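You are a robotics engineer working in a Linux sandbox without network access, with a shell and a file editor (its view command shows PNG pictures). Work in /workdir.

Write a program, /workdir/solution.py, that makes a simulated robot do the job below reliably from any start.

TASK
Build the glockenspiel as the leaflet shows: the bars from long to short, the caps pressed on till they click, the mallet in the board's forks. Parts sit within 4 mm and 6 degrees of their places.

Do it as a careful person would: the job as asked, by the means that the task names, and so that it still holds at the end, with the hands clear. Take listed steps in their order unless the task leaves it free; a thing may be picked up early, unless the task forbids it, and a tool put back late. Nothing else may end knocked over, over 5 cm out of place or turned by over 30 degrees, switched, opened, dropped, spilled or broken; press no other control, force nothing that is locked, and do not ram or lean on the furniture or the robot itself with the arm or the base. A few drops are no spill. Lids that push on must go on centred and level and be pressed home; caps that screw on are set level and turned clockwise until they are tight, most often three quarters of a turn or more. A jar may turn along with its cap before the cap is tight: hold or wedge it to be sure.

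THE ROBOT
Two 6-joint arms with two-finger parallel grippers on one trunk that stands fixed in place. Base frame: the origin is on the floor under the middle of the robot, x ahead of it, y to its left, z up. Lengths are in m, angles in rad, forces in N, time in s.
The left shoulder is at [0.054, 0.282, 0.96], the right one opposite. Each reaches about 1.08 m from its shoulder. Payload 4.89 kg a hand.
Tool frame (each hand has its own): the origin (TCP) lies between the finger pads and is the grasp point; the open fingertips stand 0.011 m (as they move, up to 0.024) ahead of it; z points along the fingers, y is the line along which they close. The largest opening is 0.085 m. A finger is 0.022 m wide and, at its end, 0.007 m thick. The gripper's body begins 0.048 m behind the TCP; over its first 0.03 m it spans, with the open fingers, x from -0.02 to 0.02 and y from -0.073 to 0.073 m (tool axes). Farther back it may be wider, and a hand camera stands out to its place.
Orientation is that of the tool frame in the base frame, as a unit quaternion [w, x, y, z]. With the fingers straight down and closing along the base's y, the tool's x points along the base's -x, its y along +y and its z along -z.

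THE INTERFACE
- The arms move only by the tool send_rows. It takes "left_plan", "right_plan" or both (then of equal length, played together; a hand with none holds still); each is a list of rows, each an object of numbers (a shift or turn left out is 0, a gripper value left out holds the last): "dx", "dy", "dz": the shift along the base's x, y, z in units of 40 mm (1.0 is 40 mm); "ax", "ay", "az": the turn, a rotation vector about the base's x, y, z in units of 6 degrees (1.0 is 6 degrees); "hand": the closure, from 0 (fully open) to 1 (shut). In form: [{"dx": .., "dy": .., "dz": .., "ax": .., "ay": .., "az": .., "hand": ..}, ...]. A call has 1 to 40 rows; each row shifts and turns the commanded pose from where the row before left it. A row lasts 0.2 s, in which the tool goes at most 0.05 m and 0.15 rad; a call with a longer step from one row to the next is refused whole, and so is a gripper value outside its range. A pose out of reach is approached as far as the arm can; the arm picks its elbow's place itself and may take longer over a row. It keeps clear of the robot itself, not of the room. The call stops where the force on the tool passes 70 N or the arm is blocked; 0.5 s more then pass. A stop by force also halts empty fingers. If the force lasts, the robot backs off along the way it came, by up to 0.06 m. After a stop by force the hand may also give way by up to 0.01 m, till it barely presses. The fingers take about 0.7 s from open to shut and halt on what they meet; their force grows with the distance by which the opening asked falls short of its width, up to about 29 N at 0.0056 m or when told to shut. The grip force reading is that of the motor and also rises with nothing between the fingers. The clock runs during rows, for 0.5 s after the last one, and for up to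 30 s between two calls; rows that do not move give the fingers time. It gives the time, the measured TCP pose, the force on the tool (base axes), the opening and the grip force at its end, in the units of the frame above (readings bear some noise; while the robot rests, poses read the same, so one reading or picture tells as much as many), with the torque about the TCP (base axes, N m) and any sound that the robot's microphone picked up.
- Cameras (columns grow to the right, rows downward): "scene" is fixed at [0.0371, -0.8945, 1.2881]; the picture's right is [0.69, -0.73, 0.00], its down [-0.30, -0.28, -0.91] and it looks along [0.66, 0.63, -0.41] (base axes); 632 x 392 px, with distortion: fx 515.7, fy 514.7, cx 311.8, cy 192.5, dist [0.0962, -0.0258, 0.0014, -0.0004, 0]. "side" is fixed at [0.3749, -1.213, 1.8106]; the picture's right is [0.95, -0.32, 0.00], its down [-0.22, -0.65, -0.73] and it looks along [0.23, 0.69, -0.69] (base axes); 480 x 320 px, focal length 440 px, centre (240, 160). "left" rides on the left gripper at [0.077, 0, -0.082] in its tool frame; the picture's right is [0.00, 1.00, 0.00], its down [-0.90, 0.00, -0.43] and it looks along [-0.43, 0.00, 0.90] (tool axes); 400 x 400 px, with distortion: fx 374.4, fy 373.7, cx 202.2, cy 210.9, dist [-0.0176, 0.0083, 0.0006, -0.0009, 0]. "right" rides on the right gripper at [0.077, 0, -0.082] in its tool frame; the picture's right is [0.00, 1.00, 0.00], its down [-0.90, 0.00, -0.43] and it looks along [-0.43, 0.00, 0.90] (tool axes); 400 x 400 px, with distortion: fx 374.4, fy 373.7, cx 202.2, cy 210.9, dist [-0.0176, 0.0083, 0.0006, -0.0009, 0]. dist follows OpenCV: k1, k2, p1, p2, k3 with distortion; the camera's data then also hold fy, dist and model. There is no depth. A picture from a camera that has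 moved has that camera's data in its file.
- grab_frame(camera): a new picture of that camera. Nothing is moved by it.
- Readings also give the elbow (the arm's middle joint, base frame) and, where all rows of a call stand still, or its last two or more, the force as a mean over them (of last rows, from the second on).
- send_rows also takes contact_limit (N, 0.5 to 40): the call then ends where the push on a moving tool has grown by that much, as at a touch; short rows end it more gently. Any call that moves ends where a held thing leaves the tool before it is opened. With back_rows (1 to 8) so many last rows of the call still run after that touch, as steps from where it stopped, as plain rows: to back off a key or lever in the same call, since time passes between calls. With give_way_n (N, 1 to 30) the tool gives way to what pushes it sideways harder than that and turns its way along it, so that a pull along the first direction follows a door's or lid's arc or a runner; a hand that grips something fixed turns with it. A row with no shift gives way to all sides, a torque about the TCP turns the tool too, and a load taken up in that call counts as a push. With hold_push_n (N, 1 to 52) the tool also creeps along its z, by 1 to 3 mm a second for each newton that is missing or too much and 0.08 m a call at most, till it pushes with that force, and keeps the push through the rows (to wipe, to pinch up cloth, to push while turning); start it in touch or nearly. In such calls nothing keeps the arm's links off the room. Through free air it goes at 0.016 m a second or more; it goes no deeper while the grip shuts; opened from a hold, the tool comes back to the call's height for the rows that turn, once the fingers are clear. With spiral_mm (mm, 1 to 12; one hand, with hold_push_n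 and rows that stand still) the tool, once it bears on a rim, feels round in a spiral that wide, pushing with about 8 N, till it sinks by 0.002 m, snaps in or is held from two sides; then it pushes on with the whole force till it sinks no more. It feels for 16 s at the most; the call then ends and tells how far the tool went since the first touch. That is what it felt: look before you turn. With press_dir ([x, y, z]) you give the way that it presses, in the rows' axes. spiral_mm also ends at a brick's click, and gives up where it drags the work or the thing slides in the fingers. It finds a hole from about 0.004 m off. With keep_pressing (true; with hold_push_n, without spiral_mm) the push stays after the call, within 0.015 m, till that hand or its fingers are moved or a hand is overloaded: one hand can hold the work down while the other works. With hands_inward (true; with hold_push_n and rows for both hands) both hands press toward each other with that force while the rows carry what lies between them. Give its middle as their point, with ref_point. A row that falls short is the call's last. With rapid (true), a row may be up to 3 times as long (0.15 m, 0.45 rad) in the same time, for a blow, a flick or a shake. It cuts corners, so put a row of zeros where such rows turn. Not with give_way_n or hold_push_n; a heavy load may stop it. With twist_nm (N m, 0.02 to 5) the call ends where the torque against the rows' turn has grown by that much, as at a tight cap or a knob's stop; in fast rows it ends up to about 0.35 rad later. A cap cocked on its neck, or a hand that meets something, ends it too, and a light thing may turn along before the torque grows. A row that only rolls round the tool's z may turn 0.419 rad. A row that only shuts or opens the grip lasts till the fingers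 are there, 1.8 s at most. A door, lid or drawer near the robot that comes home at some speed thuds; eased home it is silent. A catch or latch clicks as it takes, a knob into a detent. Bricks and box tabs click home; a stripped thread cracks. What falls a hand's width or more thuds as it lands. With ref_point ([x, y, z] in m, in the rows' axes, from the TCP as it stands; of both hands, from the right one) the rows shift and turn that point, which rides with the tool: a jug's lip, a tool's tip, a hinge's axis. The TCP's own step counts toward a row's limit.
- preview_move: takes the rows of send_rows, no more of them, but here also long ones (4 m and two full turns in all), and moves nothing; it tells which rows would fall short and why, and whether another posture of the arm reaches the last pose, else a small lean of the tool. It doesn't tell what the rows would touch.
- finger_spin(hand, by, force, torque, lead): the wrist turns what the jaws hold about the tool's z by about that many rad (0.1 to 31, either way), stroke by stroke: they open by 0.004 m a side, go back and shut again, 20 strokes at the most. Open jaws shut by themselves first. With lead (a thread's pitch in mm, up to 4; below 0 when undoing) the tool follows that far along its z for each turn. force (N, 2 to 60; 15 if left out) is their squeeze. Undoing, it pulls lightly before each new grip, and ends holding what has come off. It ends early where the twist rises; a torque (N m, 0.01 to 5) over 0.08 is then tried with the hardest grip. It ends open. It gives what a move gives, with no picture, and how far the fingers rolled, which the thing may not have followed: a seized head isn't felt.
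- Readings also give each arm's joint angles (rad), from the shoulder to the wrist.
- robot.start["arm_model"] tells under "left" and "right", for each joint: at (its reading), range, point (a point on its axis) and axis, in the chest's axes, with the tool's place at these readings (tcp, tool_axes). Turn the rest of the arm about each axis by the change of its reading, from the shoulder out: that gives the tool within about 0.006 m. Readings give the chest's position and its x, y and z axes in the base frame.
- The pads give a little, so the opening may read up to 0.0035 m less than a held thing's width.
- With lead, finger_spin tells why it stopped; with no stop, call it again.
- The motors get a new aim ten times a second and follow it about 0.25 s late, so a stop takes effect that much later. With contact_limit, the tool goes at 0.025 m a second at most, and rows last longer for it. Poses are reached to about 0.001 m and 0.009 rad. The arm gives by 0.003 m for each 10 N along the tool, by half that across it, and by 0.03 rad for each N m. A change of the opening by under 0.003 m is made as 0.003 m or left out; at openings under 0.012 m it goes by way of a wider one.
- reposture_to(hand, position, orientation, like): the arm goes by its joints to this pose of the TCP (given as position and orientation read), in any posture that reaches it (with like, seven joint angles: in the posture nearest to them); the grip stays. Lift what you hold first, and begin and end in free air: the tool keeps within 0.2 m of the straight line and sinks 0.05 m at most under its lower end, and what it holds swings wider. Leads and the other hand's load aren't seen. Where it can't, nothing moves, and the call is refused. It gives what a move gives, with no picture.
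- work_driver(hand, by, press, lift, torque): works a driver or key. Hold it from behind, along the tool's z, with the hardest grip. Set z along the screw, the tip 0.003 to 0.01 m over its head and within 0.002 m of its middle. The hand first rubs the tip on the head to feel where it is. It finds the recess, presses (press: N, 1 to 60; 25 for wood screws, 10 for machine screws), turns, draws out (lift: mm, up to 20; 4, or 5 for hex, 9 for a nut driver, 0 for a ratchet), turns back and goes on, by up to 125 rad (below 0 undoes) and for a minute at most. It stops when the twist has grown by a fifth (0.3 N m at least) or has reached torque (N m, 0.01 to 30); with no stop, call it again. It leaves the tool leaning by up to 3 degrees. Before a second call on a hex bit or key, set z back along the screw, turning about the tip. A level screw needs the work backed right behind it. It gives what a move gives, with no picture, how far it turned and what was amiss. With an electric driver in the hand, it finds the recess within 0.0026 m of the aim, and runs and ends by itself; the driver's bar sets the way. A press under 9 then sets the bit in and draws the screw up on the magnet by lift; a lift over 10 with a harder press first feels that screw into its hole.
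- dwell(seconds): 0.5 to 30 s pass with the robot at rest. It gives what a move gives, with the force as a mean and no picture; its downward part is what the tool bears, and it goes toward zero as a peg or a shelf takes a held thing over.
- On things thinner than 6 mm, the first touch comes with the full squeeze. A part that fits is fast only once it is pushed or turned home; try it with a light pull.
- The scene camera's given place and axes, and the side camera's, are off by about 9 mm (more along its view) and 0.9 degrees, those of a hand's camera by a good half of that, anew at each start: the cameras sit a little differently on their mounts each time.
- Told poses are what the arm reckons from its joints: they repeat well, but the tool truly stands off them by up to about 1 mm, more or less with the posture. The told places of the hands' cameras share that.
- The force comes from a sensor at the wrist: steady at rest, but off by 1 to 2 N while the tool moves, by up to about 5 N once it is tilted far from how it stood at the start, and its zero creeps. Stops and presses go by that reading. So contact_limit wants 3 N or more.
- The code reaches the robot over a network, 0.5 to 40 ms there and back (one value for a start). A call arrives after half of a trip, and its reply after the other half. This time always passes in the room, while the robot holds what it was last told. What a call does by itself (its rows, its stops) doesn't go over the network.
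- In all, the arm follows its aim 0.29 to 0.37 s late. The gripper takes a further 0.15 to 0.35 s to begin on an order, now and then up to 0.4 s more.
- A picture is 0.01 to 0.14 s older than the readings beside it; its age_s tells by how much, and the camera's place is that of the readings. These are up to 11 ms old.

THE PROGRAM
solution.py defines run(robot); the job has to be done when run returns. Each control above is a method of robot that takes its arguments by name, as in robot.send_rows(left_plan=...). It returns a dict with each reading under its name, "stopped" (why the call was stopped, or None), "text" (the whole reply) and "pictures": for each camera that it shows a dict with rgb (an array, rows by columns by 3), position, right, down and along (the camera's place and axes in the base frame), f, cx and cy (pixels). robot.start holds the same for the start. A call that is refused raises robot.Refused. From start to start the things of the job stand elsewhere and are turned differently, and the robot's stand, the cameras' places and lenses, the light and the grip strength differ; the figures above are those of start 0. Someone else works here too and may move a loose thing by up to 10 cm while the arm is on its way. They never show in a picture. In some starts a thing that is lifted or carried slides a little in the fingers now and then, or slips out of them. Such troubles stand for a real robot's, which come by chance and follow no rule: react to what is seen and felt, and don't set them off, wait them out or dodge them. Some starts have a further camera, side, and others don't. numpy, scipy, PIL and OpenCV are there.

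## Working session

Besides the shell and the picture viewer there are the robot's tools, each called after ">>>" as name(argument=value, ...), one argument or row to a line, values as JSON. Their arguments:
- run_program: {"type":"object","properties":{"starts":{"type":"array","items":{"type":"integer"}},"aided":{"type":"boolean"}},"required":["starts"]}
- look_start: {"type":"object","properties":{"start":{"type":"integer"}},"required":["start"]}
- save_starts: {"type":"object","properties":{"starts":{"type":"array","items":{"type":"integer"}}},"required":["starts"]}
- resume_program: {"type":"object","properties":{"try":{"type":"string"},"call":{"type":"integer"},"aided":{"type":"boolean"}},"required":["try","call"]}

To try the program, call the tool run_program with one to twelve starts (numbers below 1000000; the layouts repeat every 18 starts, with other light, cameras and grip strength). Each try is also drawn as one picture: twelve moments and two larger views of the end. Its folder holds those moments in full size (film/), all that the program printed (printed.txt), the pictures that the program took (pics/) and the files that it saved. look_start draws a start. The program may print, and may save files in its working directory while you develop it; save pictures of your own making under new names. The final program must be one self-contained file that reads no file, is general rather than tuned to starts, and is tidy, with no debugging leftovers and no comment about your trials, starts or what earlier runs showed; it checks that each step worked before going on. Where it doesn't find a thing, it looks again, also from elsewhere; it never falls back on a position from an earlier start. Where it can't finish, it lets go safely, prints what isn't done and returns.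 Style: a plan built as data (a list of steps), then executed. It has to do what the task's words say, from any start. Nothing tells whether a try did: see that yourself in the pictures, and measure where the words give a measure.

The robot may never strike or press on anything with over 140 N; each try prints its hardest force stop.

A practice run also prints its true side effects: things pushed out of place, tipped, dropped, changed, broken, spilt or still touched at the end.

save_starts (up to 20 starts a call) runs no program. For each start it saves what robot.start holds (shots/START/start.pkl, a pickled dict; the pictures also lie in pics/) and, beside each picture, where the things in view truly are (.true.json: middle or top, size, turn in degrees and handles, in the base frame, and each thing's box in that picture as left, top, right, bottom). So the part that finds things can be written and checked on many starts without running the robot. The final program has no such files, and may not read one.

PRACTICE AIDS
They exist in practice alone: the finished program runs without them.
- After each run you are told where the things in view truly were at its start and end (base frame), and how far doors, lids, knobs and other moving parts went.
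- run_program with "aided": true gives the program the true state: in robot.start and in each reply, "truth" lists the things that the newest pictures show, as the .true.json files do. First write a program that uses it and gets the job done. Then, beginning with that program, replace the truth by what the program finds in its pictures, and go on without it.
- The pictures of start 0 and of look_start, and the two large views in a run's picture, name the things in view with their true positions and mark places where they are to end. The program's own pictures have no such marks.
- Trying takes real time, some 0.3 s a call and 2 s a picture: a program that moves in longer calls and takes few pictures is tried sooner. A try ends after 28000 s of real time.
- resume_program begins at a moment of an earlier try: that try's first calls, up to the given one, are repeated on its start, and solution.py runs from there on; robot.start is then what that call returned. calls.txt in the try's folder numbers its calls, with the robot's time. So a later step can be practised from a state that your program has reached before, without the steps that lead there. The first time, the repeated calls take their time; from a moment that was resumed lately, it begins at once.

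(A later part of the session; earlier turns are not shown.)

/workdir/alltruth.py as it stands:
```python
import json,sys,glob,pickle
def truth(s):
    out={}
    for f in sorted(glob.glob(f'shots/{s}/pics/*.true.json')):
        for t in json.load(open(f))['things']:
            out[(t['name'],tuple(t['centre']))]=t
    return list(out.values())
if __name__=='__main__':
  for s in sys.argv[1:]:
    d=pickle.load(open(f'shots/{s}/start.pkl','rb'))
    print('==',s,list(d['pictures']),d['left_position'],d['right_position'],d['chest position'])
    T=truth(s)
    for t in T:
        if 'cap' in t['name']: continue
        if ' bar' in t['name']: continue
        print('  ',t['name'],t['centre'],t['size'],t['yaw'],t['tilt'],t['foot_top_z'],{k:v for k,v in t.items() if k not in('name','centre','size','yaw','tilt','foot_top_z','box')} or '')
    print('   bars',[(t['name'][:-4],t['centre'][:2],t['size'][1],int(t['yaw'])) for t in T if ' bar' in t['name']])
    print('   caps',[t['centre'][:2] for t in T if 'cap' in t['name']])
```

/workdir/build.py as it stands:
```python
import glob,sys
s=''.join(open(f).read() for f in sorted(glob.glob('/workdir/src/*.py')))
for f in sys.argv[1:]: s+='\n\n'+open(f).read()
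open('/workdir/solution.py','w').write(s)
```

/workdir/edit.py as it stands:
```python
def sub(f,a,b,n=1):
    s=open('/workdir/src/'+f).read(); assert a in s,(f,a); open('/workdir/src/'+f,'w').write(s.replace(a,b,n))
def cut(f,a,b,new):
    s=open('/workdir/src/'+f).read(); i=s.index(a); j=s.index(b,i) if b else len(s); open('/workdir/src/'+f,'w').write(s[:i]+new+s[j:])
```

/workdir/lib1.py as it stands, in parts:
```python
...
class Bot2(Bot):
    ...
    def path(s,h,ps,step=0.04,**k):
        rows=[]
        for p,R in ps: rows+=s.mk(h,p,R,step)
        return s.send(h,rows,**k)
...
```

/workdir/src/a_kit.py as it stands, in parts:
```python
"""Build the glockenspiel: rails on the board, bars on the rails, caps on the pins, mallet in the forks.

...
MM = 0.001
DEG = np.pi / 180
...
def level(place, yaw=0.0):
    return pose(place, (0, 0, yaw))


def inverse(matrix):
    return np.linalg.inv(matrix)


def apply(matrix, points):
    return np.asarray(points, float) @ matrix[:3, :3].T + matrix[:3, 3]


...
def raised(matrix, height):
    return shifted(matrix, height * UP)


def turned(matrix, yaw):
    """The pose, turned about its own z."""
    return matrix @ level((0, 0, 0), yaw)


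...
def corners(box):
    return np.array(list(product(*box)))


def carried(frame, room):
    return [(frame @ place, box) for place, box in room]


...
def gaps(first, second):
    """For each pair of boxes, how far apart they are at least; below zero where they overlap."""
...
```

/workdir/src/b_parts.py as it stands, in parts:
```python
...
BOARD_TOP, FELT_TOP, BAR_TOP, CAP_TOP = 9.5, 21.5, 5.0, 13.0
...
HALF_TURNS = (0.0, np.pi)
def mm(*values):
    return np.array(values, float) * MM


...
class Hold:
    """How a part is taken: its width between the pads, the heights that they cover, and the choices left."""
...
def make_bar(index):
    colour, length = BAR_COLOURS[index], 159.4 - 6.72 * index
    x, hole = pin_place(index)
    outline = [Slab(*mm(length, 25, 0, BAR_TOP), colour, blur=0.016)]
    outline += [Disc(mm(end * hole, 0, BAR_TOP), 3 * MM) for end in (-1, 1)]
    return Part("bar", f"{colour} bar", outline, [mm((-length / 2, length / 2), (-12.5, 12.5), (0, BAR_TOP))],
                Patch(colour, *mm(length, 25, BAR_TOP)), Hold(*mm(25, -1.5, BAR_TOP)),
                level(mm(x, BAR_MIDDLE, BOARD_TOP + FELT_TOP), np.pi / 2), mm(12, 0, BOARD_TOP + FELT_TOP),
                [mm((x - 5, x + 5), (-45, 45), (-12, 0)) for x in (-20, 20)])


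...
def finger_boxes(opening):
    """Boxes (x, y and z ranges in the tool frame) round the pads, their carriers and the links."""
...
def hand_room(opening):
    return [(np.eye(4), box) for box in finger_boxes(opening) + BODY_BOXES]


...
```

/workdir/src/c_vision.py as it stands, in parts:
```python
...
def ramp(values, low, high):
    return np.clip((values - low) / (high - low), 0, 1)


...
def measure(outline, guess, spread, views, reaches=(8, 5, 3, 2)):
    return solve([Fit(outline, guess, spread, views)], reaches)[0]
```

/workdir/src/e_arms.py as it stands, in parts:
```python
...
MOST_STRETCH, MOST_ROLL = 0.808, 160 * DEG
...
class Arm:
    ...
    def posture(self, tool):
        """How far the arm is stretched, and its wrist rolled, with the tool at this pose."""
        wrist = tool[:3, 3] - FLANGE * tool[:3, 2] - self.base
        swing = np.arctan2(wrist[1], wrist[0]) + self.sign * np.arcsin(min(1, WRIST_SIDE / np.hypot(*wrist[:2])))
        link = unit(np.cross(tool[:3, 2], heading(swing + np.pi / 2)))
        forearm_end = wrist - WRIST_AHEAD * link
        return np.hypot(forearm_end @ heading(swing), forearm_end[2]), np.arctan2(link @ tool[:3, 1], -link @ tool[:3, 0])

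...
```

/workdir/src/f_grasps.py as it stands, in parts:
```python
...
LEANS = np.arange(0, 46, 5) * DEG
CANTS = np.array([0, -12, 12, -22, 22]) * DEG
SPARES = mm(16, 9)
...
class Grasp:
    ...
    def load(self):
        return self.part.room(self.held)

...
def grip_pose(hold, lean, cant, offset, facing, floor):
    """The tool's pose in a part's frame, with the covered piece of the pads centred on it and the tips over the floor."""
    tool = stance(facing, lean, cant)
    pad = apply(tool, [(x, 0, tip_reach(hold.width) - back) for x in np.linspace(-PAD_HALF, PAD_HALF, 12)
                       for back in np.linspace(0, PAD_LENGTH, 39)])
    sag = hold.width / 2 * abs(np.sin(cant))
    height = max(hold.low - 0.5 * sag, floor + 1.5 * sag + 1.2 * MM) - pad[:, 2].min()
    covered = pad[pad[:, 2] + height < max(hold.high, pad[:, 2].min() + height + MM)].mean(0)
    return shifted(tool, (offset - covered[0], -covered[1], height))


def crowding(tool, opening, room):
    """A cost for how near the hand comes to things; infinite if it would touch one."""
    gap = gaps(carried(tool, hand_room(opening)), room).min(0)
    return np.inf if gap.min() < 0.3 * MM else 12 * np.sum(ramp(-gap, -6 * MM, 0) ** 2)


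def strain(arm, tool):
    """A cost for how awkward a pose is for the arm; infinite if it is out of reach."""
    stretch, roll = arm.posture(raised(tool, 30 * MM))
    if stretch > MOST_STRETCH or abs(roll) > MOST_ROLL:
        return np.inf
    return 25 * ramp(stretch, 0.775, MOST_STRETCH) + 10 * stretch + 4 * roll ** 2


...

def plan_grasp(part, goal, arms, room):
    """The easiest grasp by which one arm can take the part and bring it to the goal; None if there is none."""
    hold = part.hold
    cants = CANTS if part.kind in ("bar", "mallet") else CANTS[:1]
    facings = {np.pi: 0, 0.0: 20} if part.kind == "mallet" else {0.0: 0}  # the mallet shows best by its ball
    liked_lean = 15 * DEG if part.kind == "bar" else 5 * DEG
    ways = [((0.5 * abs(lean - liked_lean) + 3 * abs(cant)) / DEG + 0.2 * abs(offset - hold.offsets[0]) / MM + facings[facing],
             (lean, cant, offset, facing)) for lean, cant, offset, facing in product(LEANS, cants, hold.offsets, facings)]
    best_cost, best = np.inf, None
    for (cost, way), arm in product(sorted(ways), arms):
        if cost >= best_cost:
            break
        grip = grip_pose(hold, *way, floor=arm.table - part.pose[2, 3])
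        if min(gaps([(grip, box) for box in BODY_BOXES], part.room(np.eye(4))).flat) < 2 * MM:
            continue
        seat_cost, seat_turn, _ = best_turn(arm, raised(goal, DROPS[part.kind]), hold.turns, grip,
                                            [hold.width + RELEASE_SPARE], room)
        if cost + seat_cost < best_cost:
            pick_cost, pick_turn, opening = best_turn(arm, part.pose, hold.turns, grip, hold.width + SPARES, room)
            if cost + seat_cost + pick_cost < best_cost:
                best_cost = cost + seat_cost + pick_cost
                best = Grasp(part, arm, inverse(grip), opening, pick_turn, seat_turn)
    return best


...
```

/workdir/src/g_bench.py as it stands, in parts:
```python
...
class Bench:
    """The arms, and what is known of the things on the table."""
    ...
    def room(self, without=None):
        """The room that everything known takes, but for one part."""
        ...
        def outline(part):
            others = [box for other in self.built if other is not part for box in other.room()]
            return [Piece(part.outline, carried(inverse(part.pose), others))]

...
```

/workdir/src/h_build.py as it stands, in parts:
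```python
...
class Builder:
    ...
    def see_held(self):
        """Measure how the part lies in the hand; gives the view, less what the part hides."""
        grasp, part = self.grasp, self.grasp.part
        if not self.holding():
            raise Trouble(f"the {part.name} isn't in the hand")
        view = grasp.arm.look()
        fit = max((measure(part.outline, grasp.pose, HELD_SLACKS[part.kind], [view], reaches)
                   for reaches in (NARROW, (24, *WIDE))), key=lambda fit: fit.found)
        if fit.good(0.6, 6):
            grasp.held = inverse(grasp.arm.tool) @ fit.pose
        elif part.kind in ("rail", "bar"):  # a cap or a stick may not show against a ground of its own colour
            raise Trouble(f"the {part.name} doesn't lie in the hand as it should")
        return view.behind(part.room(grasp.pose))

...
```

```bash
cd /workdir && grep -l truth t*.py; python3 alltruth.py 0 1 2 3 4 5 6 7 8 9 10 11 12 13 14 15 16 17 | grep -E "==|board|rail|mallet" | sed -e 's/\[[0-9.]*, [0-9.]*, [0-9.]*\] \(-\?[0-9.]*\) [0-9]* \[.*/\1/' -e 's/felted //' -e 's/glockenspiel //' | cut -c1-60 | awk '/==/{printf "\n%s:",$2;next}{gsub(/ +/," ");printf "%s |",$0}'; grep -h "^plan" runs/016_start[124]/log.txt | grep -E "rail|mallet" | cut -c1-120
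```

```text
t1.py
t10.py
t2.py
t9.py

0: board [0.827, -0.09, 0.735] -93.0 | red rail [0.769, -0.329, 0.739] -178.0 | green rail [0.881, -0.572, 0.736] -76.0 | mallet [0.662, -0.013, 0.741] -96.0 |
1: board [0.801, 0.017, 0.735] -85.0 | red rail [0.739, -0.225, 0.739] -3.0 | green rail [0.845, -0.268, 0.736] 2.0 | mallet [0.623, 0.0, 0.741] -86.0 |
2: board [0.83, -0.084, 0.735] -89.0 | red rail [0.614, -0.215, 0.739] -90.0 | green rail [0.898, -0.358, 0.736] -173.0 | mallet [0.666, -0.065, 0.741] -89.0 |
3: board [0.876, 0.009, 0.735] -96.0 | red rail [0.829, -0.195, 0.739] -2.0 | green rail [0.829, -0.28, 0.736] -3.0 | mallet [0.641, -0.063, 0.741] -92.0 |
4: board [0.856, -0.088, 0.735] 90.0 | red rail [0.821, -0.284, 0.739] 2.0 | green rail [0.965, -0.393, 0.736] -1.0 | mallet [0.679, -0.019, 0.741] -74.0 |
5: board [0.79, -0.095, 0.735] -96.0 | red rail [0.743, -0.314, 0.739] 0.0 | green rail [0.728, -0.385, 0.736] 0.0 | mallet [0.608, -0.099, 0.741] -99.0 |
6: board [0.79, 0.06, 0.735] -92.0 | red rail [0.727, -0.158, 0.739] 0.0 | green rail [0.872, -0.389, 0.736] 166.0 | mallet [0.6, 0.061, 0.741] -92.0 |
7: board [0.791, -0.004, 0.735] -91.0 | red rail [0.736, -0.21, 0.739] 2.0 | green rail [0.765, -0.262, 0.736] 0.0 | mallet [0.594, 0.025, 0.741] -95.0 |
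8: board [0.837, 0.064, 0.735] -88.0 | red rail [0.796, -0.376, 0.739] -1.0 | green rail [0.821, -0.261, 0.736] -4.0 | mallet [0.648, 0.04, 0.741] -84.0 |
9: board [0.877, -0.016, 0.735] -175.0 | red rail [0.861, -0.215, 0.739] -8.0 | green rail [0.773, -0.334, 0.736] 172.0 | mallet [0.656, -0.082, 0.741] -79.0 |
10: board [0.803, -0.112, 0.735] -92.0 | red rail [0.78, -0.318, 0.739] 2.0 | green rail [0.715, -0.392, 0.736] 3.0 | mallet [0.61, -0.083, 0.741] -91.0 |
11: board [0.813, 0.015, 0.735] -86.0 | red rail [0.84, -0.196, 0.739] 175.0 | green rail [0.764, -0.283, 0.736] 176.0 | mallet [0.623, 0.078, 0.741] -94.0 |
12: board [0.809, -0.048, 0.735] 95.0 | red rail [0.753, -0.268, 0.739] 2.0 | green rail [0.738, -0.308, 0.736] 2.0 | mallet [0.589, 0.005, 0.741] -91.0 |
13: board [0.788, 0.07, 0.735] -88.0 | red rail [0.744, -0.156, 0.739] -11.0 | green rail [0.756, -0.222, 0.736] 2.0 | mallet [0.61, 0.091, 0.741] -85.0 |
14: board [0.886, -0.045, 0.735] 85.0 | red rail [0.843, -0.247, 0.739] 0.0 | green rail [0.904, -0.294, 0.736] 3.0 | mallet [0.706, -0.037, 0.741] -89.0 |
15: board [0.882, -0.096, 0.735] -105.0 | red rail [0.805, -0.323, 0.739] -2.0 | green rail [0.849, -0.373, 0.736] 2.0 | mallet [0.676, -0.18, 0.741] -98.0 |
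16: board [0.777, -0.079, 0.735] -91.0 | red rail [0.766, -0.26, 0.739] 0.0 | green rail [0.777, -0.297, 0.736] 0.0 | mallet [0.609, -0.029, 0.741] -84.0 |
17: board [0.66, 0.467, 0.735] -38.0 | red rail [0.826, 0.32, 0.739] 47.0 | green rail [0.831, 0.216, 0.736] 39.0 | mallet [0.524, 0.318, 0.741] -41.0 |plan red rail (738.1 -223.1 718.4|y177.0 t0.0) right lean 15 cant -0 x -4 open 32 turns 180 180 0.2s
plan green rail (844.8 -266.1 718.5|y2.0 t0.0) right lean 5 cant -0 x -1 open 32 turns 0 180 0.1s
plan mallet (622.0 0.7 739.7|y-85.5 t0.0) left lean 5 cant -0 x 19 open 23 turns 0 0 0.3s
plan mallet (705.1 12.9 732.8|y-84.4 t2.7) right lean 5 cant -0 x 33 open 23 turns 0 0 0.4s
plan red rail (612.4 -215.2 718.3|y90.1 t0.0) right lean 5 cant -0 x -1 open 32 turns 0 180 0.2s
plan green rail (897.4 -357.3 718.5|y7.7 t0.0) right lean 5 cant -0 x -1 open 32 turns 0 180 0.1s
plan mallet (664.3 -65.6 739.8|y-88.5 t0.0) left lean 5 cant -0 x 19 open 23 turns 0 0 0.3s
plan mallet (662.8 -65.3 739.8|y-88.6 t0.0) left lean 5 cant -0 x 19 open 23 turns 0 0 0.3s
plan mallet (661.5 -65.5 739.9|y-88.4 t0.0) left lean 5 cant -0 x 19 open 23 turns 0 0 0.3s
plan red rail (823.1 -283.9 718.4|y2.1 t0.1) right lean 5 cant -0 x -1 open 32 turns 0 0 0.1s
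plan green rail (966.6 -392.8 719.3|y-0.7 t0.0) right lean 5 cant -0 x -1 open 32 turns 0 0 0.1s
plan mallet (680.3 -19.2 733.7|y-73.7 t3.0) right lean 40 cant -0 x 12 open 23 turns 0 0 0.8s
```

```bash
cd /workdir && cat > tplan.py <<'EOF'
from dev import *
from alltruth import truth
class FR:
    def __init__(s,n): s.start=pickle.load(open(f'/workdir/shots/{n}/start.pkl','rb'))
def bench_of(n):
    b=Bench(FR(n)); T=truth(n); caps=iter(b.caps)
    for t in T:
        nm=t['name'].replace('felted ','').replace('glockenspiel ',''); yaw=np.radians(t['yaw'])
        if nm=='board': b.board.pose=level((*t['centre'][:2],0.72),yaw)
        elif nm=='pin cap':
            c=next(caps,None)
            if c: c.pose=level((*t['centre'][:2],0.72))
        else:
            p=[p for p in b.parts if p.name==nm]
            if not p: continue
            p=p[0]; p.pose=level((*t['centre'][:2],0.72+p.rests[0]),yaw+(np.pi/2 if p.kind=='bar' else 0)); p.rack_pose=p.pose
    return b
def desc(g,goal):
    if g is None: return 'NONE'
    T=inverse(g.held); s1=g.arm.posture(raised(turned(g.part.pose,g.pick_turn)@T,.03)); s2=g.arm.posture(raised(turned(goal,g.seat_turn)@T,.03))
    return '%s L%.0f C%.0f x%.0f s%.0f/%.0f r%.0f/%.0f'%(g.arm.side[0],np.degrees(np.arcsin(-T[2,0])),np.degrees(np.arcsin(T[2,1])),T[0,3]*1000,s1[0]*1000,s2[0]*1000,np.degrees(s1[1]),np.degrees(s2[1]))+(' away' if g.part.kind=='mallet' and T[0,0]<0 else '')
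if __name__=='__main__':
  kinds=sys.argv[1].split(',')
  for n in map(int,sys.argv[2:] or range(18)):
    b=bench_of(n); out=[]
    for p in b.parts:
        goal=b.goal(p)
        if p.kind in kinds and p.pose is not None: out.append(p.name.split()[0]+' '+desc(plan_grasp(p,goal,b.arms,b.room(without=p)),goal))
        p.pose,p.fitted=goal,True
    print(n,' | '.join(out))
EOF
python3 tplan.py rail,mallet
```

```text
0 red r L5 C-0 x-1 s582/768 r-6/-72 | green r L5 C-0 x-1 s717/701 r57/-77 | mallet r L5 C-0 x33 s584/618 r-64/-75
1 red r L15 C-0 x-4 s534/774 r9/-75 | green r L5 C-0 x-1 s668/727 r-1/-78 | mallet r L5 C-0 x33 s565/643 r-73/-75
2 red r L5 C-0 x-1 s472/775 r-85/-75 | green r L5 C-0 x-1 s709/707 r-12/-81 | mallet r L5 C-0 x33 s568/624 r-76/-79
3 red r L35 C-0 x-38 s540/770 r9/-70 | green r L10 C-0 x-3 s629/776 r4/-70 | mallet r L5 C-0 x33 s544/705 r-72/-65
4 red r L5 C-0 x-1 s641/694 r-2/-74 | green r L5 C-0 x-1 s775/767 r-6/-81 | mallet r L0 C12 x20 s680/801 r-86/104
5 red r L5 C-0 x-1 s559/728 r-2/-69 | green r L5 C-0 x-1 s536/664 r-9/-74 | mallet r L5 C-0 x33 s492/581 r-67/-71
6 red r L15 C-0 x-4 s546/774 r11/-65 | green r L5 C-0 x-1 s682/738 r7/-68 | mallet r L5 C-0 x33 s578/657 r-61/-64
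7 red r L5 C-0 x-1 s576/770 r4/-68 | green r L5 C-0 x-1 s591/706 r2/-73 | mallet r L5 C-0 x33 s548/624 r-60/-70
8 red r L35 C-0 x-38 s465/775 r-7/-74 | green r L10 C-0 x-3 s625/772 r6/-74 | mallet r L5 C-0 x33 s611/699 r-72/-70
9 red r L5 C-0 x-1 s697/765 r13/13 | green r L10 C-0 x-3 s565/770 r4/11 | mallet r L10 C0 x35 s555/776 r-89/20
10 red r L5 C-0 x-1 s595/738 r-5/-74 | green r L5 C-0 x-1 s522/670 r-13/-80 | mallet r L5 C-0 x33 s507/587 r-74/-77
11 red r L20 C-0 x-5 s624/774 r12/-75 | green r L5 C-0 x-1 s586/736 r4/-77 | mallet r L5 C-0 x33 s605/653 r-58/-75
12 red r L5 C-0 x-1 s577/668 r-1/-75 | green r L5 C-0 x-1 s554/741 r-4/-83 | mallet l L30 C-0 x39 s677/774 r-131/71
13 red l L5 C-0 x-1 s767/741 r-21/78 | green r L5 C-0 x-1 s592/743 r3/-71 | mallet r L5 C-0 x33 s610/660 r-66/-68
14 red r L5 C-0 x-1 s671/739 r3/-66 | green r L25 C-0 x-6 s643/774 r-4/-79 | mallet r L29 C-12 x13 s750/799 r117/-75 away
15 red r L20 C-0 x-5 s558/770 r-1/-64 | green r L5 C-0 x-1 s659/748 r-9/-66 | mallet r L5 C-0 x33 s527/667 r-77/-62
16 red r L5 C-0 x-1 s592/726 r2/-72 | green r L5 C-0 x-1 s596/660 r-1/-78 | mallet r L5 C-0 x33 s540/576 r-77/-75
17 red l L5 C-0 x-1 s651/516 r-46/63 | green l L5 C-0 x-1 s676/460 r-45/53 | mallet l L5 C-0 x19 s360/429 r45/49 away
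```

```bash
cd /workdir && cat > /tmp/e3.py <<'EOF'
import sys; sys.path.insert(0,'/workdir')
from edit import *
cut('f_grasps.py','def plan_grasp(','    best_cost, best = np.inf, None\n    for (cost, way)','''def ways_to_hold(part):
    """Lean, cant, offset and facing of each way to hold the part, after its cost; the plainest way first."""
    hold = part.hold
    cants = CANTS if part.kind in ("bar", "mallet") else CANTS[:1]
    facings = {np.pi: 0, 0.0: 20} if part.kind == "mallet" else {0.0: 0}  # the camera is best on the ball's side
    ways = []
    for lean, cant, offset, facing in product(LEANS, cants, hold.offsets, facings):
        slant = abs(lean / DEG - (15 if part.kind == "bar" else 5))
        cost = 0.5 * slant + 0.03 * slant ** 2 + 3 * abs(cant) / DEG + 0.2 * abs(offset - hold.offsets[0]) / MM
        ways.append((cost + facings[facing], (lean, cant, offset, facing)))
    return sorted(ways)


def plan_grasp(part, goal, arms, room):
    """The easiest grasp by which one arm can take the part and bring it to the goal; None if there is none."""
    hold = part.hold
''')
sub('f_grasps.py','product(sorted(ways), arms)','product(ways_to_hold(part), arms)')
sub('h_build.py','''        fit = max((measure(part.outline, grasp.pose,''','''        outline = part.outline[:1] if part.kind == "mallet" else part.outline  # the stick's edges are too faint
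        fit = max((measure(outline, grasp.pose,''')
sub('h_build.py','''  # a cap or a stick may not show against a ground of its own colour''','''  # a cap may not show on a dark ground, nor a ball behind the fingers''')
EOF
python3 /tmp/e3.py; python3 tplan.py rail,mallet 1 3 4 6 8 11 12 14 15; python3 tplan.py bar 0 4 9 14 17 | sed -e 's/ C-\?0 / /g' -e 's/ x-\?[0-9]*//g' -e 's/ r-\?[0-9]*\/-\?[0-9]*//g'
```

```text
1 red r L15 C-0 x-4 s534/774 r9/-75 | green r L5 C-0 x-1 s668/727 r-1/-78 | mallet r L5 C-0 x33 s565/643 r-73/-75
3 red r L20 C-0 x-65 s555/783 r10/-70 | green r L10 C-0 x-3 s629/776 r4/-70 | mallet r L5 C-0 x33 s544/705 r-72/-65
4 red r L5 C-0 x-1 s641/694 r-2/-74 | green r L5 C-0 x-1 s775/767 r-6/-81 | mallet r L0 C12 x20 s680/801 r-86/104
6 red l L5 C-0 x-1 s758/750 r-33/81 | green r L5 C-0 x-1 s682/738 r7/-68 | mallet r L5 C-0 x33 s578/657 r-61/-64
8 red r L20 C-0 x-65 s481/787 r-7/-74 | green r L10 C-0 x-3 s625/772 r6/-74 | mallet r L5 C-0 x33 s611/699 r-72/-70
11 red r L10 C-0 x-33 s633/780 r12/-75 | green r L5 C-0 x-1 s586/736 r4/-77 | mallet r L5 C-0 x33 s605/653 r-58/-75
12 red r L5 C-0 x-1 s577/668 r-1/-75 | green r L5 C-0 x-1 s554/741 r-4/-83 | mallet l L20 C0 x37 s645/792 r-126/70
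14 red r L5 C-0 x-1 s671/739 r3/-66 | green r L10 C-0 x-63 s640/777 r-4/-79 | mallet r L24 C-12 x14 s740/804 r115/-75 away
15 red r L10 C-0 x-33 s568/778 r-1/-64 | green r L5 C-0 x-1 s659/748 r-9/-66 | mallet r L5 C-0 x33 s527/667 r-77/-62
0 red l L15 s505/721 | orange l L15 s765/735 | yellow l L15 s529/750 | green l L15 s745/767 | teal l L20 s763/768 | blue l L25 s464/772 | purple l L30 s703/778 | pink r L15 s744/641
4 red r L30 s775/589 | orange l L30 s673/778 | yellow r L15 s729/661 | green l L20 s721/764 | teal l L15 s723/761 | blue l L15 s504/743 | purple l L15 s730/726 | pink l L15 s531/710
9 red NONE | orange l L34 C12 s667/792 | yellow l L30 s445/807 | green l L30 s708/778 | teal l L20 s711/770 | blue l L15 s494/753 | purple l L15 s746/726 | pink l L15 s490/699
14 red l L30 s493/779 | orange l L25 s725/775 | yellow r L15 s756/705 | green l L15 s717/775 | teal l L20 s764/743 | blue l L15 s542/747 | purple l L15 s735/735 | pink l L15 s555/723
17 red l L15 s131/377 | orange l L15 s351/400 | yellow l L15 s169/424 | green l L15 s355/448 | teal l L15 s359/474 | blue l L15 s130/500 | purple l L15 s350/526 | pink l L15 s145/553
```

```bash
cd /workdir && cat > /tmp/t.py <<'EOF'
import sys; sys.path.insert(0,'/workdir')
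from tplan import *
b=bench_of(9)
for p in b.rails: p.pose,p.fitted=b.goal(p),True
for q in b.bars: print(q.name,fmt(q.pose),fmt(b.goal(q)))
p=b.bars[0]; goal=b.goal(p); room=b.room(without=p); res=[]
for arm in b.arms:
  for lean in np.arange(0,46,5):
    for cant in (-30,-22,-12,0,12,22,30):
        grip=grip_pose(p.hold,lean*DEG,cant*DEG,0,0,floor=-0.012)
        s=[min((arm.posture(raised(turned(f,t)@grip,.03))[0],t) for t in HALF_TURNS) for f in (p.pose,raised(goal,.0075))]
        c=[crowding(turned(f,t[1])@grip,o,room) for f,t,o in zip((p.pose,raised(goal,.0075)),s,(0.034,0.032))]
        res.append((max(s[0][0],s[1][0]),arm.side,lean,cant,round(s[0][0],3),round(s[1][0],3),np.round(c,1).tolist()))
for r in sorted(res)[:45:2]: print(r[1:])
EOF
python3 /tmp/t.py; cat reach.py | head -30
```

```text
red bar (716.0 308.0 732.0 | yaw -11.00 tilt 0.00) (990.1 -24.0 751.0 | yaw -85.00 tilt 0.00)
orange bar (948.0 232.0 732.0 | yaw -20.00 tilt 0.00) (958.2 -26.8 751.0 | yaw -85.00 tilt 0.00)
yellow bar (695.0 200.0 732.0 | yaw -11.00 tilt 0.00) (926.4 -29.5 751.0 | yaw -85.00 tilt 0.00)
green bar (985.0 336.0 732.0 | yaw -20.00 tilt 0.00) (894.5 -32.3 751.0 | yaw -85.00 tilt 0.00)
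teal bar (929.0 181.0 732.0 | yaw -20.00 tilt 0.00) (862.6 -35.1 751.0 | yaw -85.00 tilt 0.00)
blue bar (727.0 362.0 732.0 | yaw -11.00 tilt 0.00) (830.7 -37.9 751.0 | yaw -85.00 tilt 0.00)
purple bar (966.0 284.0 732.0 | yaw -20.00 tilt 0.00) (798.9 -40.7 751.0 | yaw -85.00 tilt 0.00)
pink bar (705.0 254.0 732.0 | yaw -11.00 tilt 0.00) (767.0 -43.5 751.0 | yaw -85.00 tilt 0.00)
('left', np.int64(35), 30, np.float64(0.441), np.float64(0.777), [inf, 0.2])
('left', np.int64(30), 30, np.float64(0.453), np.float64(0.779), [inf, 0.0])
('left', np.int64(25), 30, np.float64(0.468), np.float64(0.783), [inf, 0.0])
('left', np.int64(20), 30, np.float64(0.483), np.float64(0.787), [inf, 0.0])
('right', np.int64(0), 30, np.float64(0.768), np.float64(0.79), [inf, 0.0])
('left', np.int64(40), 22, np.float64(0.422), np.float64(0.793), [inf, 0.2])
('left', np.int64(45), 22, np.float64(0.415), np.float64(0.794), [inf, 6.0])
('right', np.int64(5), 30, np.float64(0.758), np.float64(0.798), [inf, 0.0])
('left', np.int64(10), 30, np.float64(0.519), np.float64(0.801), [inf, 0.0])
('right', np.int64(15), -30, np.float64(0.804), np.float64(0.774), [inf, 0.0])
('left', np.int64(20), 22, np.float64(0.476), np.float64(0.808), [inf, 0.0])
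('left', np.int64(5), 30, np.float64(0.54), np.float64(0.811), [inf, 0.0])
('left', np.int64(15), 22, np.float64(0.494), np.float64(0.815), [inf, 0.0])
('right', np.int64(10), -22, np.float64(0.816), np.float64(0.804), [inf, 0.0])
('right', np.int64(0), -22, np.float64(0.792), np.float64(0.816), [inf, 0.0])
('right', np.int64(20), -30, np.float64(0.819), np.float64(0.772), [inf, 0.0])
('left', np.int64(0), 30, np.float64(0.563), np.float64(0.822), [inf, 0.0])
('right', np.int64(5), 22, np.float64(0.781), np.float64(0.824), [inf, 0.0])
('right', np.int64(20), 30, np.float64(0.738), np.float64(0.826), [inf, 0.0])
('right', np.int64(15), -22, np.float64(0.83), np.float64(0.799), [inf, 0.0])
('left', np.int64(25), 12, np.float64(0.454), np.float64(0.832), [14.1, 0.0])
('right', np.int64(45), -12, np.float64(0.833), np.float64(0.824), [6.9, 0.0])
('right', np.int64(25), -30, np.float64(0.835), np.float64(0.771), [inf, 0.0])
import numpy as np,json
from alltruth import truth
from scipy.spatial.transform import Rotation as Rot
DOWN=np.diag([-1.,1,-1])
def E(ax,a): return Rot.from_euler(ax,a,degrees=True).as_matrix()
def ext(h,p,R):
    s=1 if h=='L' else -1
    W=p-0.242*R[:,2]-[0.06,0.42*s,0.96]
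    r=np.hypot(*W[:2]); t=np.arctan2(W[1],W[0])+s*np.arcsin(0.134/r)
    e=np.array([np.cos(t),np.sin(t),0]); n=np.array([-e[1],e[0],0])
    z5=np.cross(R[:,2],n); z5/=np.linalg.norm(z5)
    Q=W-0.1*z5
    j7=np.degrees(np.arctan2(z5@R[:,1],-z5@R[:,0]))
    return np.hypot(Q@e,Q[2]),j7
def tool(c,yaw,th,ph):
    R=E('z',yaw)@E('x',ph)@E('y',-th)@DOWN
    return c-0.024*R[:,2]-0.009*R[:,0]*min(1,th/10),R
def best(h,c,yaw,th,ph,off):
    o=[]
    for y in (yaw,yaw+180):
        p,R=tool(c+off*np.array([np.cos(np.radians(y)),np.sin(np.radians(y)),0]),y,th,ph)
        d,j=ext(h,p,R)
        if abs(j)<165: o.append(d)
    return min(o)
LIM=0.808
def plan(a,ya,b,yb,offs,free=False):
    out=[]
    for h in 'LR':
        for th in range(0,45,5):
            for ph in range(-40,41,5):
```

```bash
cd /workdir && cat > /tmp/t.py <<'EOF'
import sys; sys.path.insert(0,'/workdir')
from tplan import *
b=bench_of(9)
for p in b.rails: p.pose,p.fitted=b.goal(p),True
p=b.bars[0]; goal=b.goal(p); room=b.room(without=p); arm=b.arms[0]
for off in (0,-10,10,-30,-60):
  for lean,cant in ((25,22),(30,22),(35,22),(35,17),(35,12),(40,0)):
    grip=grip_pose(p.hold,lean*DEG,cant*DEG,off*MM,0,floor=-0.012)
    s=[min((arm.posture(raised(turned(f,t)@grip,.03))[0],t) for t in HALF_TURNS) for f in (p.pose,raised(goal,.0075))]
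    o=[]
    for f,t,op in zip((p.pose,raised(goal,.0075)),s,(0.034,0.032)):
        g=gaps(carried(turned(f,t[1])@grip,hand_room(op)),room); i,j=np.unravel_index(g.argmin(),g.shape)
        o.append('%.1f h%d %s'%(g.min()*1000,i,np.round(np.ptp(room[j][1],axis=1)*1000)))
    print(off,lean,cant,round(s[1][0],3),o)
EOF
python3 /tmp/t.py
```

```text
0 25 22 0.802 ['-0.4 h0 [4000. 4000.  100.]', '13.4 h6 [ 4.  4. 32.]']
0 30 22 0.798 ['-0.7 h0 [10. 90. 12.]', '11.2 h6 [ 4.  4. 32.]']
0 35 22 0.795 ['-1.1 h0 [10. 90. 12.]', '8.4 h6 [ 4.  4. 32.]']
0 35 17 0.807 ['1.0 h0 [10. 90. 12.]', '12.1 h6 [ 4.  4. 32.]']
0 35 12 0.821 ['3.3 h0 [10. 90. 12.]', '16.0 h6 [ 4.  4. 32.]']
0 40 0 0.851 ['9.2 h0 [10. 90. 12.]', '24.3 h4 [ 4.  4. 32.]']
-10 25 22 0.797 ['-6.0 h0 [10. 90. 12.]', '5.5 h6 [ 4.  4. 32.]']
-10 30 22 0.793 ['-5.5 h0 [10. 90. 12.]', '3.6 h6 [ 4.  4. 32.]']
-10 35 22 0.79 ['-5.4 h0 [10. 90. 12.]', '1.3 h6 [ 4.  4. 32.]']
-10 35 17 0.803 ['-3.6 h0 [10. 90. 12.]', '7.5 h6 [ 4.  4. 32.]']
-10 35 12 0.816 ['-1.9 h0 [10. 90. 12.]', '13.9 h6 [ 4.  4. 32.]']
-10 40 0 0.847 ['2.0 h1 [10. 90. 12.]', '20.1 h0 [ 4.  4. 32.]']
10 25 22 0.807 ['-7.4 h0 [10. 90. 12.]', '10.1 h0 [294.  16.  22.]']
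10 30 22 0.802 ['-7.0 h0 [10. 90. 12.]', '9.3 h0 [294.  16.  22.]']
10 35 22 0.799 ['-6.6 h0 [10. 90. 12.]', '10.7 h0 [294.  16.  22.]']
10 35 17 0.812 ['-4.5 h0 [10. 90. 12.]', '12.9 h0 [294.  16.  22.]']
10 35 12 0.825 ['-2.3 h0 [10. 90. 12.]', '14.5 h0 [ 4.  4. 38.]']
10 40 0 0.855 ['2.8 h0 [10. 90. 12.]', '14.7 h0 [ 4.  4. 38.]']
-30 25 22 0.788 ['-7.4 h0 [10. 90. 12.]', '-2.7 h0 [294.  16.  22.]']
-30 30 22 0.784 ['-7.0 h0 [10. 90. 12.]', '-1.6 h0 [294.  16.  22.]']
-30 35 22 0.782 ['-6.6 h0 [10. 90. 12.]', '-1.8 h2 [ 4.  4. 32.]']
-30 35 17 0.794 ['-4.5 h0 [10. 90. 12.]', '0.5 h2 [ 4.  4. 32.]']
-30 35 12 0.808 ['-2.3 h0 [10. 90. 12.]', '2.4 h0 [294.  16.  22.]']
-30 40 0 0.84 ['2.8 h0 [10. 90. 12.]', '6.4 h0 [ 4.  4. 32.]']
-60 25 22 0.775 ['-0.4 h0 [4000. 4000.  100.]', '1.6 h0 [294.  16.  22.]']
-60 30 22 0.771 ['-0.4 h0 [4000. 4000.  100.]', '2.1 h0 [294.  16.  22.]']
-60 35 22 0.769 ['-0.4 h0 [4000. 4000.  100.]', '2.4 h0 [294.  16.  22.]']
-60 35 17 0.782 ['2.1 h0 [4000. 4000.  100.]', '4.5 h0 [294.  16.  22.]']
-60 35 12 0.796 ['4.7 h0 [4000. 4000.  100.]', '5.8 h0 [ 4.  4. 32.]']
-60 40 0 0.829 ['10.6 h2 [112.  25.   5.]', '7.6 h0 [ 4.  4. 32.]']
```

```bash
cd /workdir && cat > /tmp/e4.py <<'EOF'
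import sys; sys.path.insert(0,'/workdir')
from edit import *
sub('b_parts.py','Hold(*mm(25, -1.5, BAR_TOP)),','Hold(*mm(25, -1.5, BAR_TOP), offsets=mm(0, -0.37 * length)),')
sub('f_grasps.py','CANTS = np.array([0, -12, 12, -22, 22]) * DEG','CANTS = np.array([0, -6, 6, -12, 12, -17, 17, -22, 22]) * DEG')
sub('f_grasps.py','''    sag = hold.width / 2 * abs(np.sin(cant))
    height = max(hold.low - 0.5 * sag, floor + 1.5 * sag + 1.2 * MM) - pad[:, 2].min()
''','''    lowest = min(apply(tool, corners(box))[:, 2].min() for box in finger_boxes(hold.width + SPARES[-1]))
    height = max(hold.low - hold.width / 4 * abs(np.sin(cant)) - pad[:, 2].min(), floor + 1.2 * MM - lowest)
''')
sub('f_grasps.py','''        slant = abs(lean / DEG - (15 if part.kind == "bar" else 5))
        cost = 0.5 * slant + 0.03 * slant ** 2 + 3 * abs(cant) / DEG + 0.2 * abs(offset - hold.offsets[0]) / MM
''','''        liked_lean, offset_cost = (15, 0.5) if part.kind == "bar" else (5, 0.2)
        slant = abs(lean / DEG - liked_lean)
        cost = 0.5 * slant + 0.03 * slant ** 2 + 3 * abs(cant) / DEG + offset_cost * abs(offset - hold.offsets[0]) / MM
''')
EOF
python3 /tmp/e4.py; python3 tplan.py mallet 4 12 14;  python3 tplan.py bar | sed -e 's/ C-\?0 / /g' -e 's/ r-\?[0-9]*\/-\?[0-9]*//g' -e 's/| [a-z]* [lr] L\(15\|20\) x-\?[0-9] s[0-9\/]* //g' -e 's/| [a-z]* [lr] L\(15\|20\) x-\?[0-9] s[0-9\/]*$//g'
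```

```text
4 mallet r L0 C12 x20 s680/801 r-86/104
12 mallet l L15 C6 x36 s652/780 r-122/69
14 mallet r L14 C-17 x16 s739/801 r110/-73 away
0 red l L15 x-3 s505/721 | blue l L25 x-3 s464/772 | purple l L30 x-4 s703/778 
1 red l L15 x-3 s438/638 
2 red l L15 x-3 s504/715 | blue l L25 x-3 s451/777 | purple l L35 x-6 s639/774 
3 red l L15 x-3 s488/729 | pink l L25 x-3 s459/780
4 red r L30 x-4 s775/589 | orange l L30 x-4 s673/778 
5 red l L15 x-3 s457/695 
6 red l L15 x-3 s409/623 
7 red l L15 x-3 s455/646 
8 red l L15 x-3 s471/660 
9 red l L24 C12 x-64 s393/806 | orange l L40 C6 x-7 s657/804 | yellow l L30 C6 x-5 s450/787 | green l L30 x-4 s708/778 
10 red l L15 x-3 s473/709 | purple l L30 x-4 s632/777 
11 red l L15 x-3 s444/652 
12 red r L15 x-3 s761/615 
13 red l L15 x-3 s459/611 
14 red l L30 x-4 s493/779 | orange l L25 x-3 s725/775 
15 red l L20 x-3 s490/774 | orange l L25 x-3 s665/764 | green l L25 x-3 s683/781 | teal l L30 x-4 s647/776 | blue l L35 x-6 s437/775 | purple l L25 x-47 s628/775 
16 red l L15 x-3 s448/668 
17 red l L15 x-3 s131/377 
```

```bash
cd /workdir && python3 - <<'EOF'
from edit import *
sub('f_grasps.py','25 * ramp(stretch, 0.775, MOST_STRETCH) +','60 * ramp(stretch, 0.77, MOST_STRETCH) ** 2 +')
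sub('f_grasps.py','(15, 0.5)','(15, 0.7)')
EOF
python3 tplan.py mallet,rail 3 4 8 12 14;  python3 tplan.py bar 9 15| sed -e 's/ C-\?0 / /g' -e 's/ r-\?[0-9]*\/-\?[0-9]*//g' ; python3 tplan.py cap 9 15 14 | sed -e 's/ C-\?0 / /g' -e 's/ x-\?[0-9]*//g' -e 's/ r-\?[0-9]*\/-\?[0-9]*//g'; python3 build.py d_log.py
```

```text
3 red r L20 C-0 x-65 s555/783 r10/-70 | green r L10 C-0 x-3 s629/776 r4/-70 | mallet r L5 C-0 x33 s544/705 r-72/-65
4 red r L5 C-0 x-1 s641/694 r-2/-74 | green r L5 C-0 x-1 s775/767 r-6/-81 | mallet r L0 C17 x20 s704/783 r-86/104
8 red r L25 C-0 x-66 s463/779 r-7/-75 | green r L10 C-0 x-3 s625/772 r6/-74 | mallet r L5 C-0 x33 s611/699 r-72/-70
12 red r L5 C-0 x-1 s577/668 r-1/-75 | green r L5 C-0 x-1 s554/741 r-4/-83 | mallet l L15 C6 x36 s652/780 r-122/69
14 red r L5 C-0 x-1 s671/739 r3/-66 | green r L10 C-0 x-63 s640/777 r-4/-79 | mallet r L24 C-17 x14 s760/788 r113/-75 away
9 red l L29 C17 x-64 s381/786 | orange l L34 C12 x-6 s667/792 | yellow l L35 C6 x-6 s436/780 | green l L30 x-4 s708/778 | teal l L20 x-3 s711/770 | blue l L15 x-3 s494/753 | purple l L15 x-3 s746/726 | pink l L15 x-3 s490/699
15 red l L20 x-3 s490/774 | orange l L25 x-3 s665/764 | yellow r L15 x-3 s738/771 | green l L25 x-3 s683/781 | teal l L30 x-4 s647/776 | blue l L35 x-6 s437/775 | purple l L40 x-7 s630/776 | pink r L20 x-3 s771/659
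9 cap r L30 s489/774 | cap r L20 s552/778 | cap r L15 s507/767 | cap r L10 s735/758
15 cap r L30 s411/777 | cap r L25 s378/778 | cap r L20 s476/775 | cap r L15 s404/774
14 cap r L5 s557/673 | cap r L5 s511/690 | cap r L40 s783/583 | cap r L15 s777/687
```

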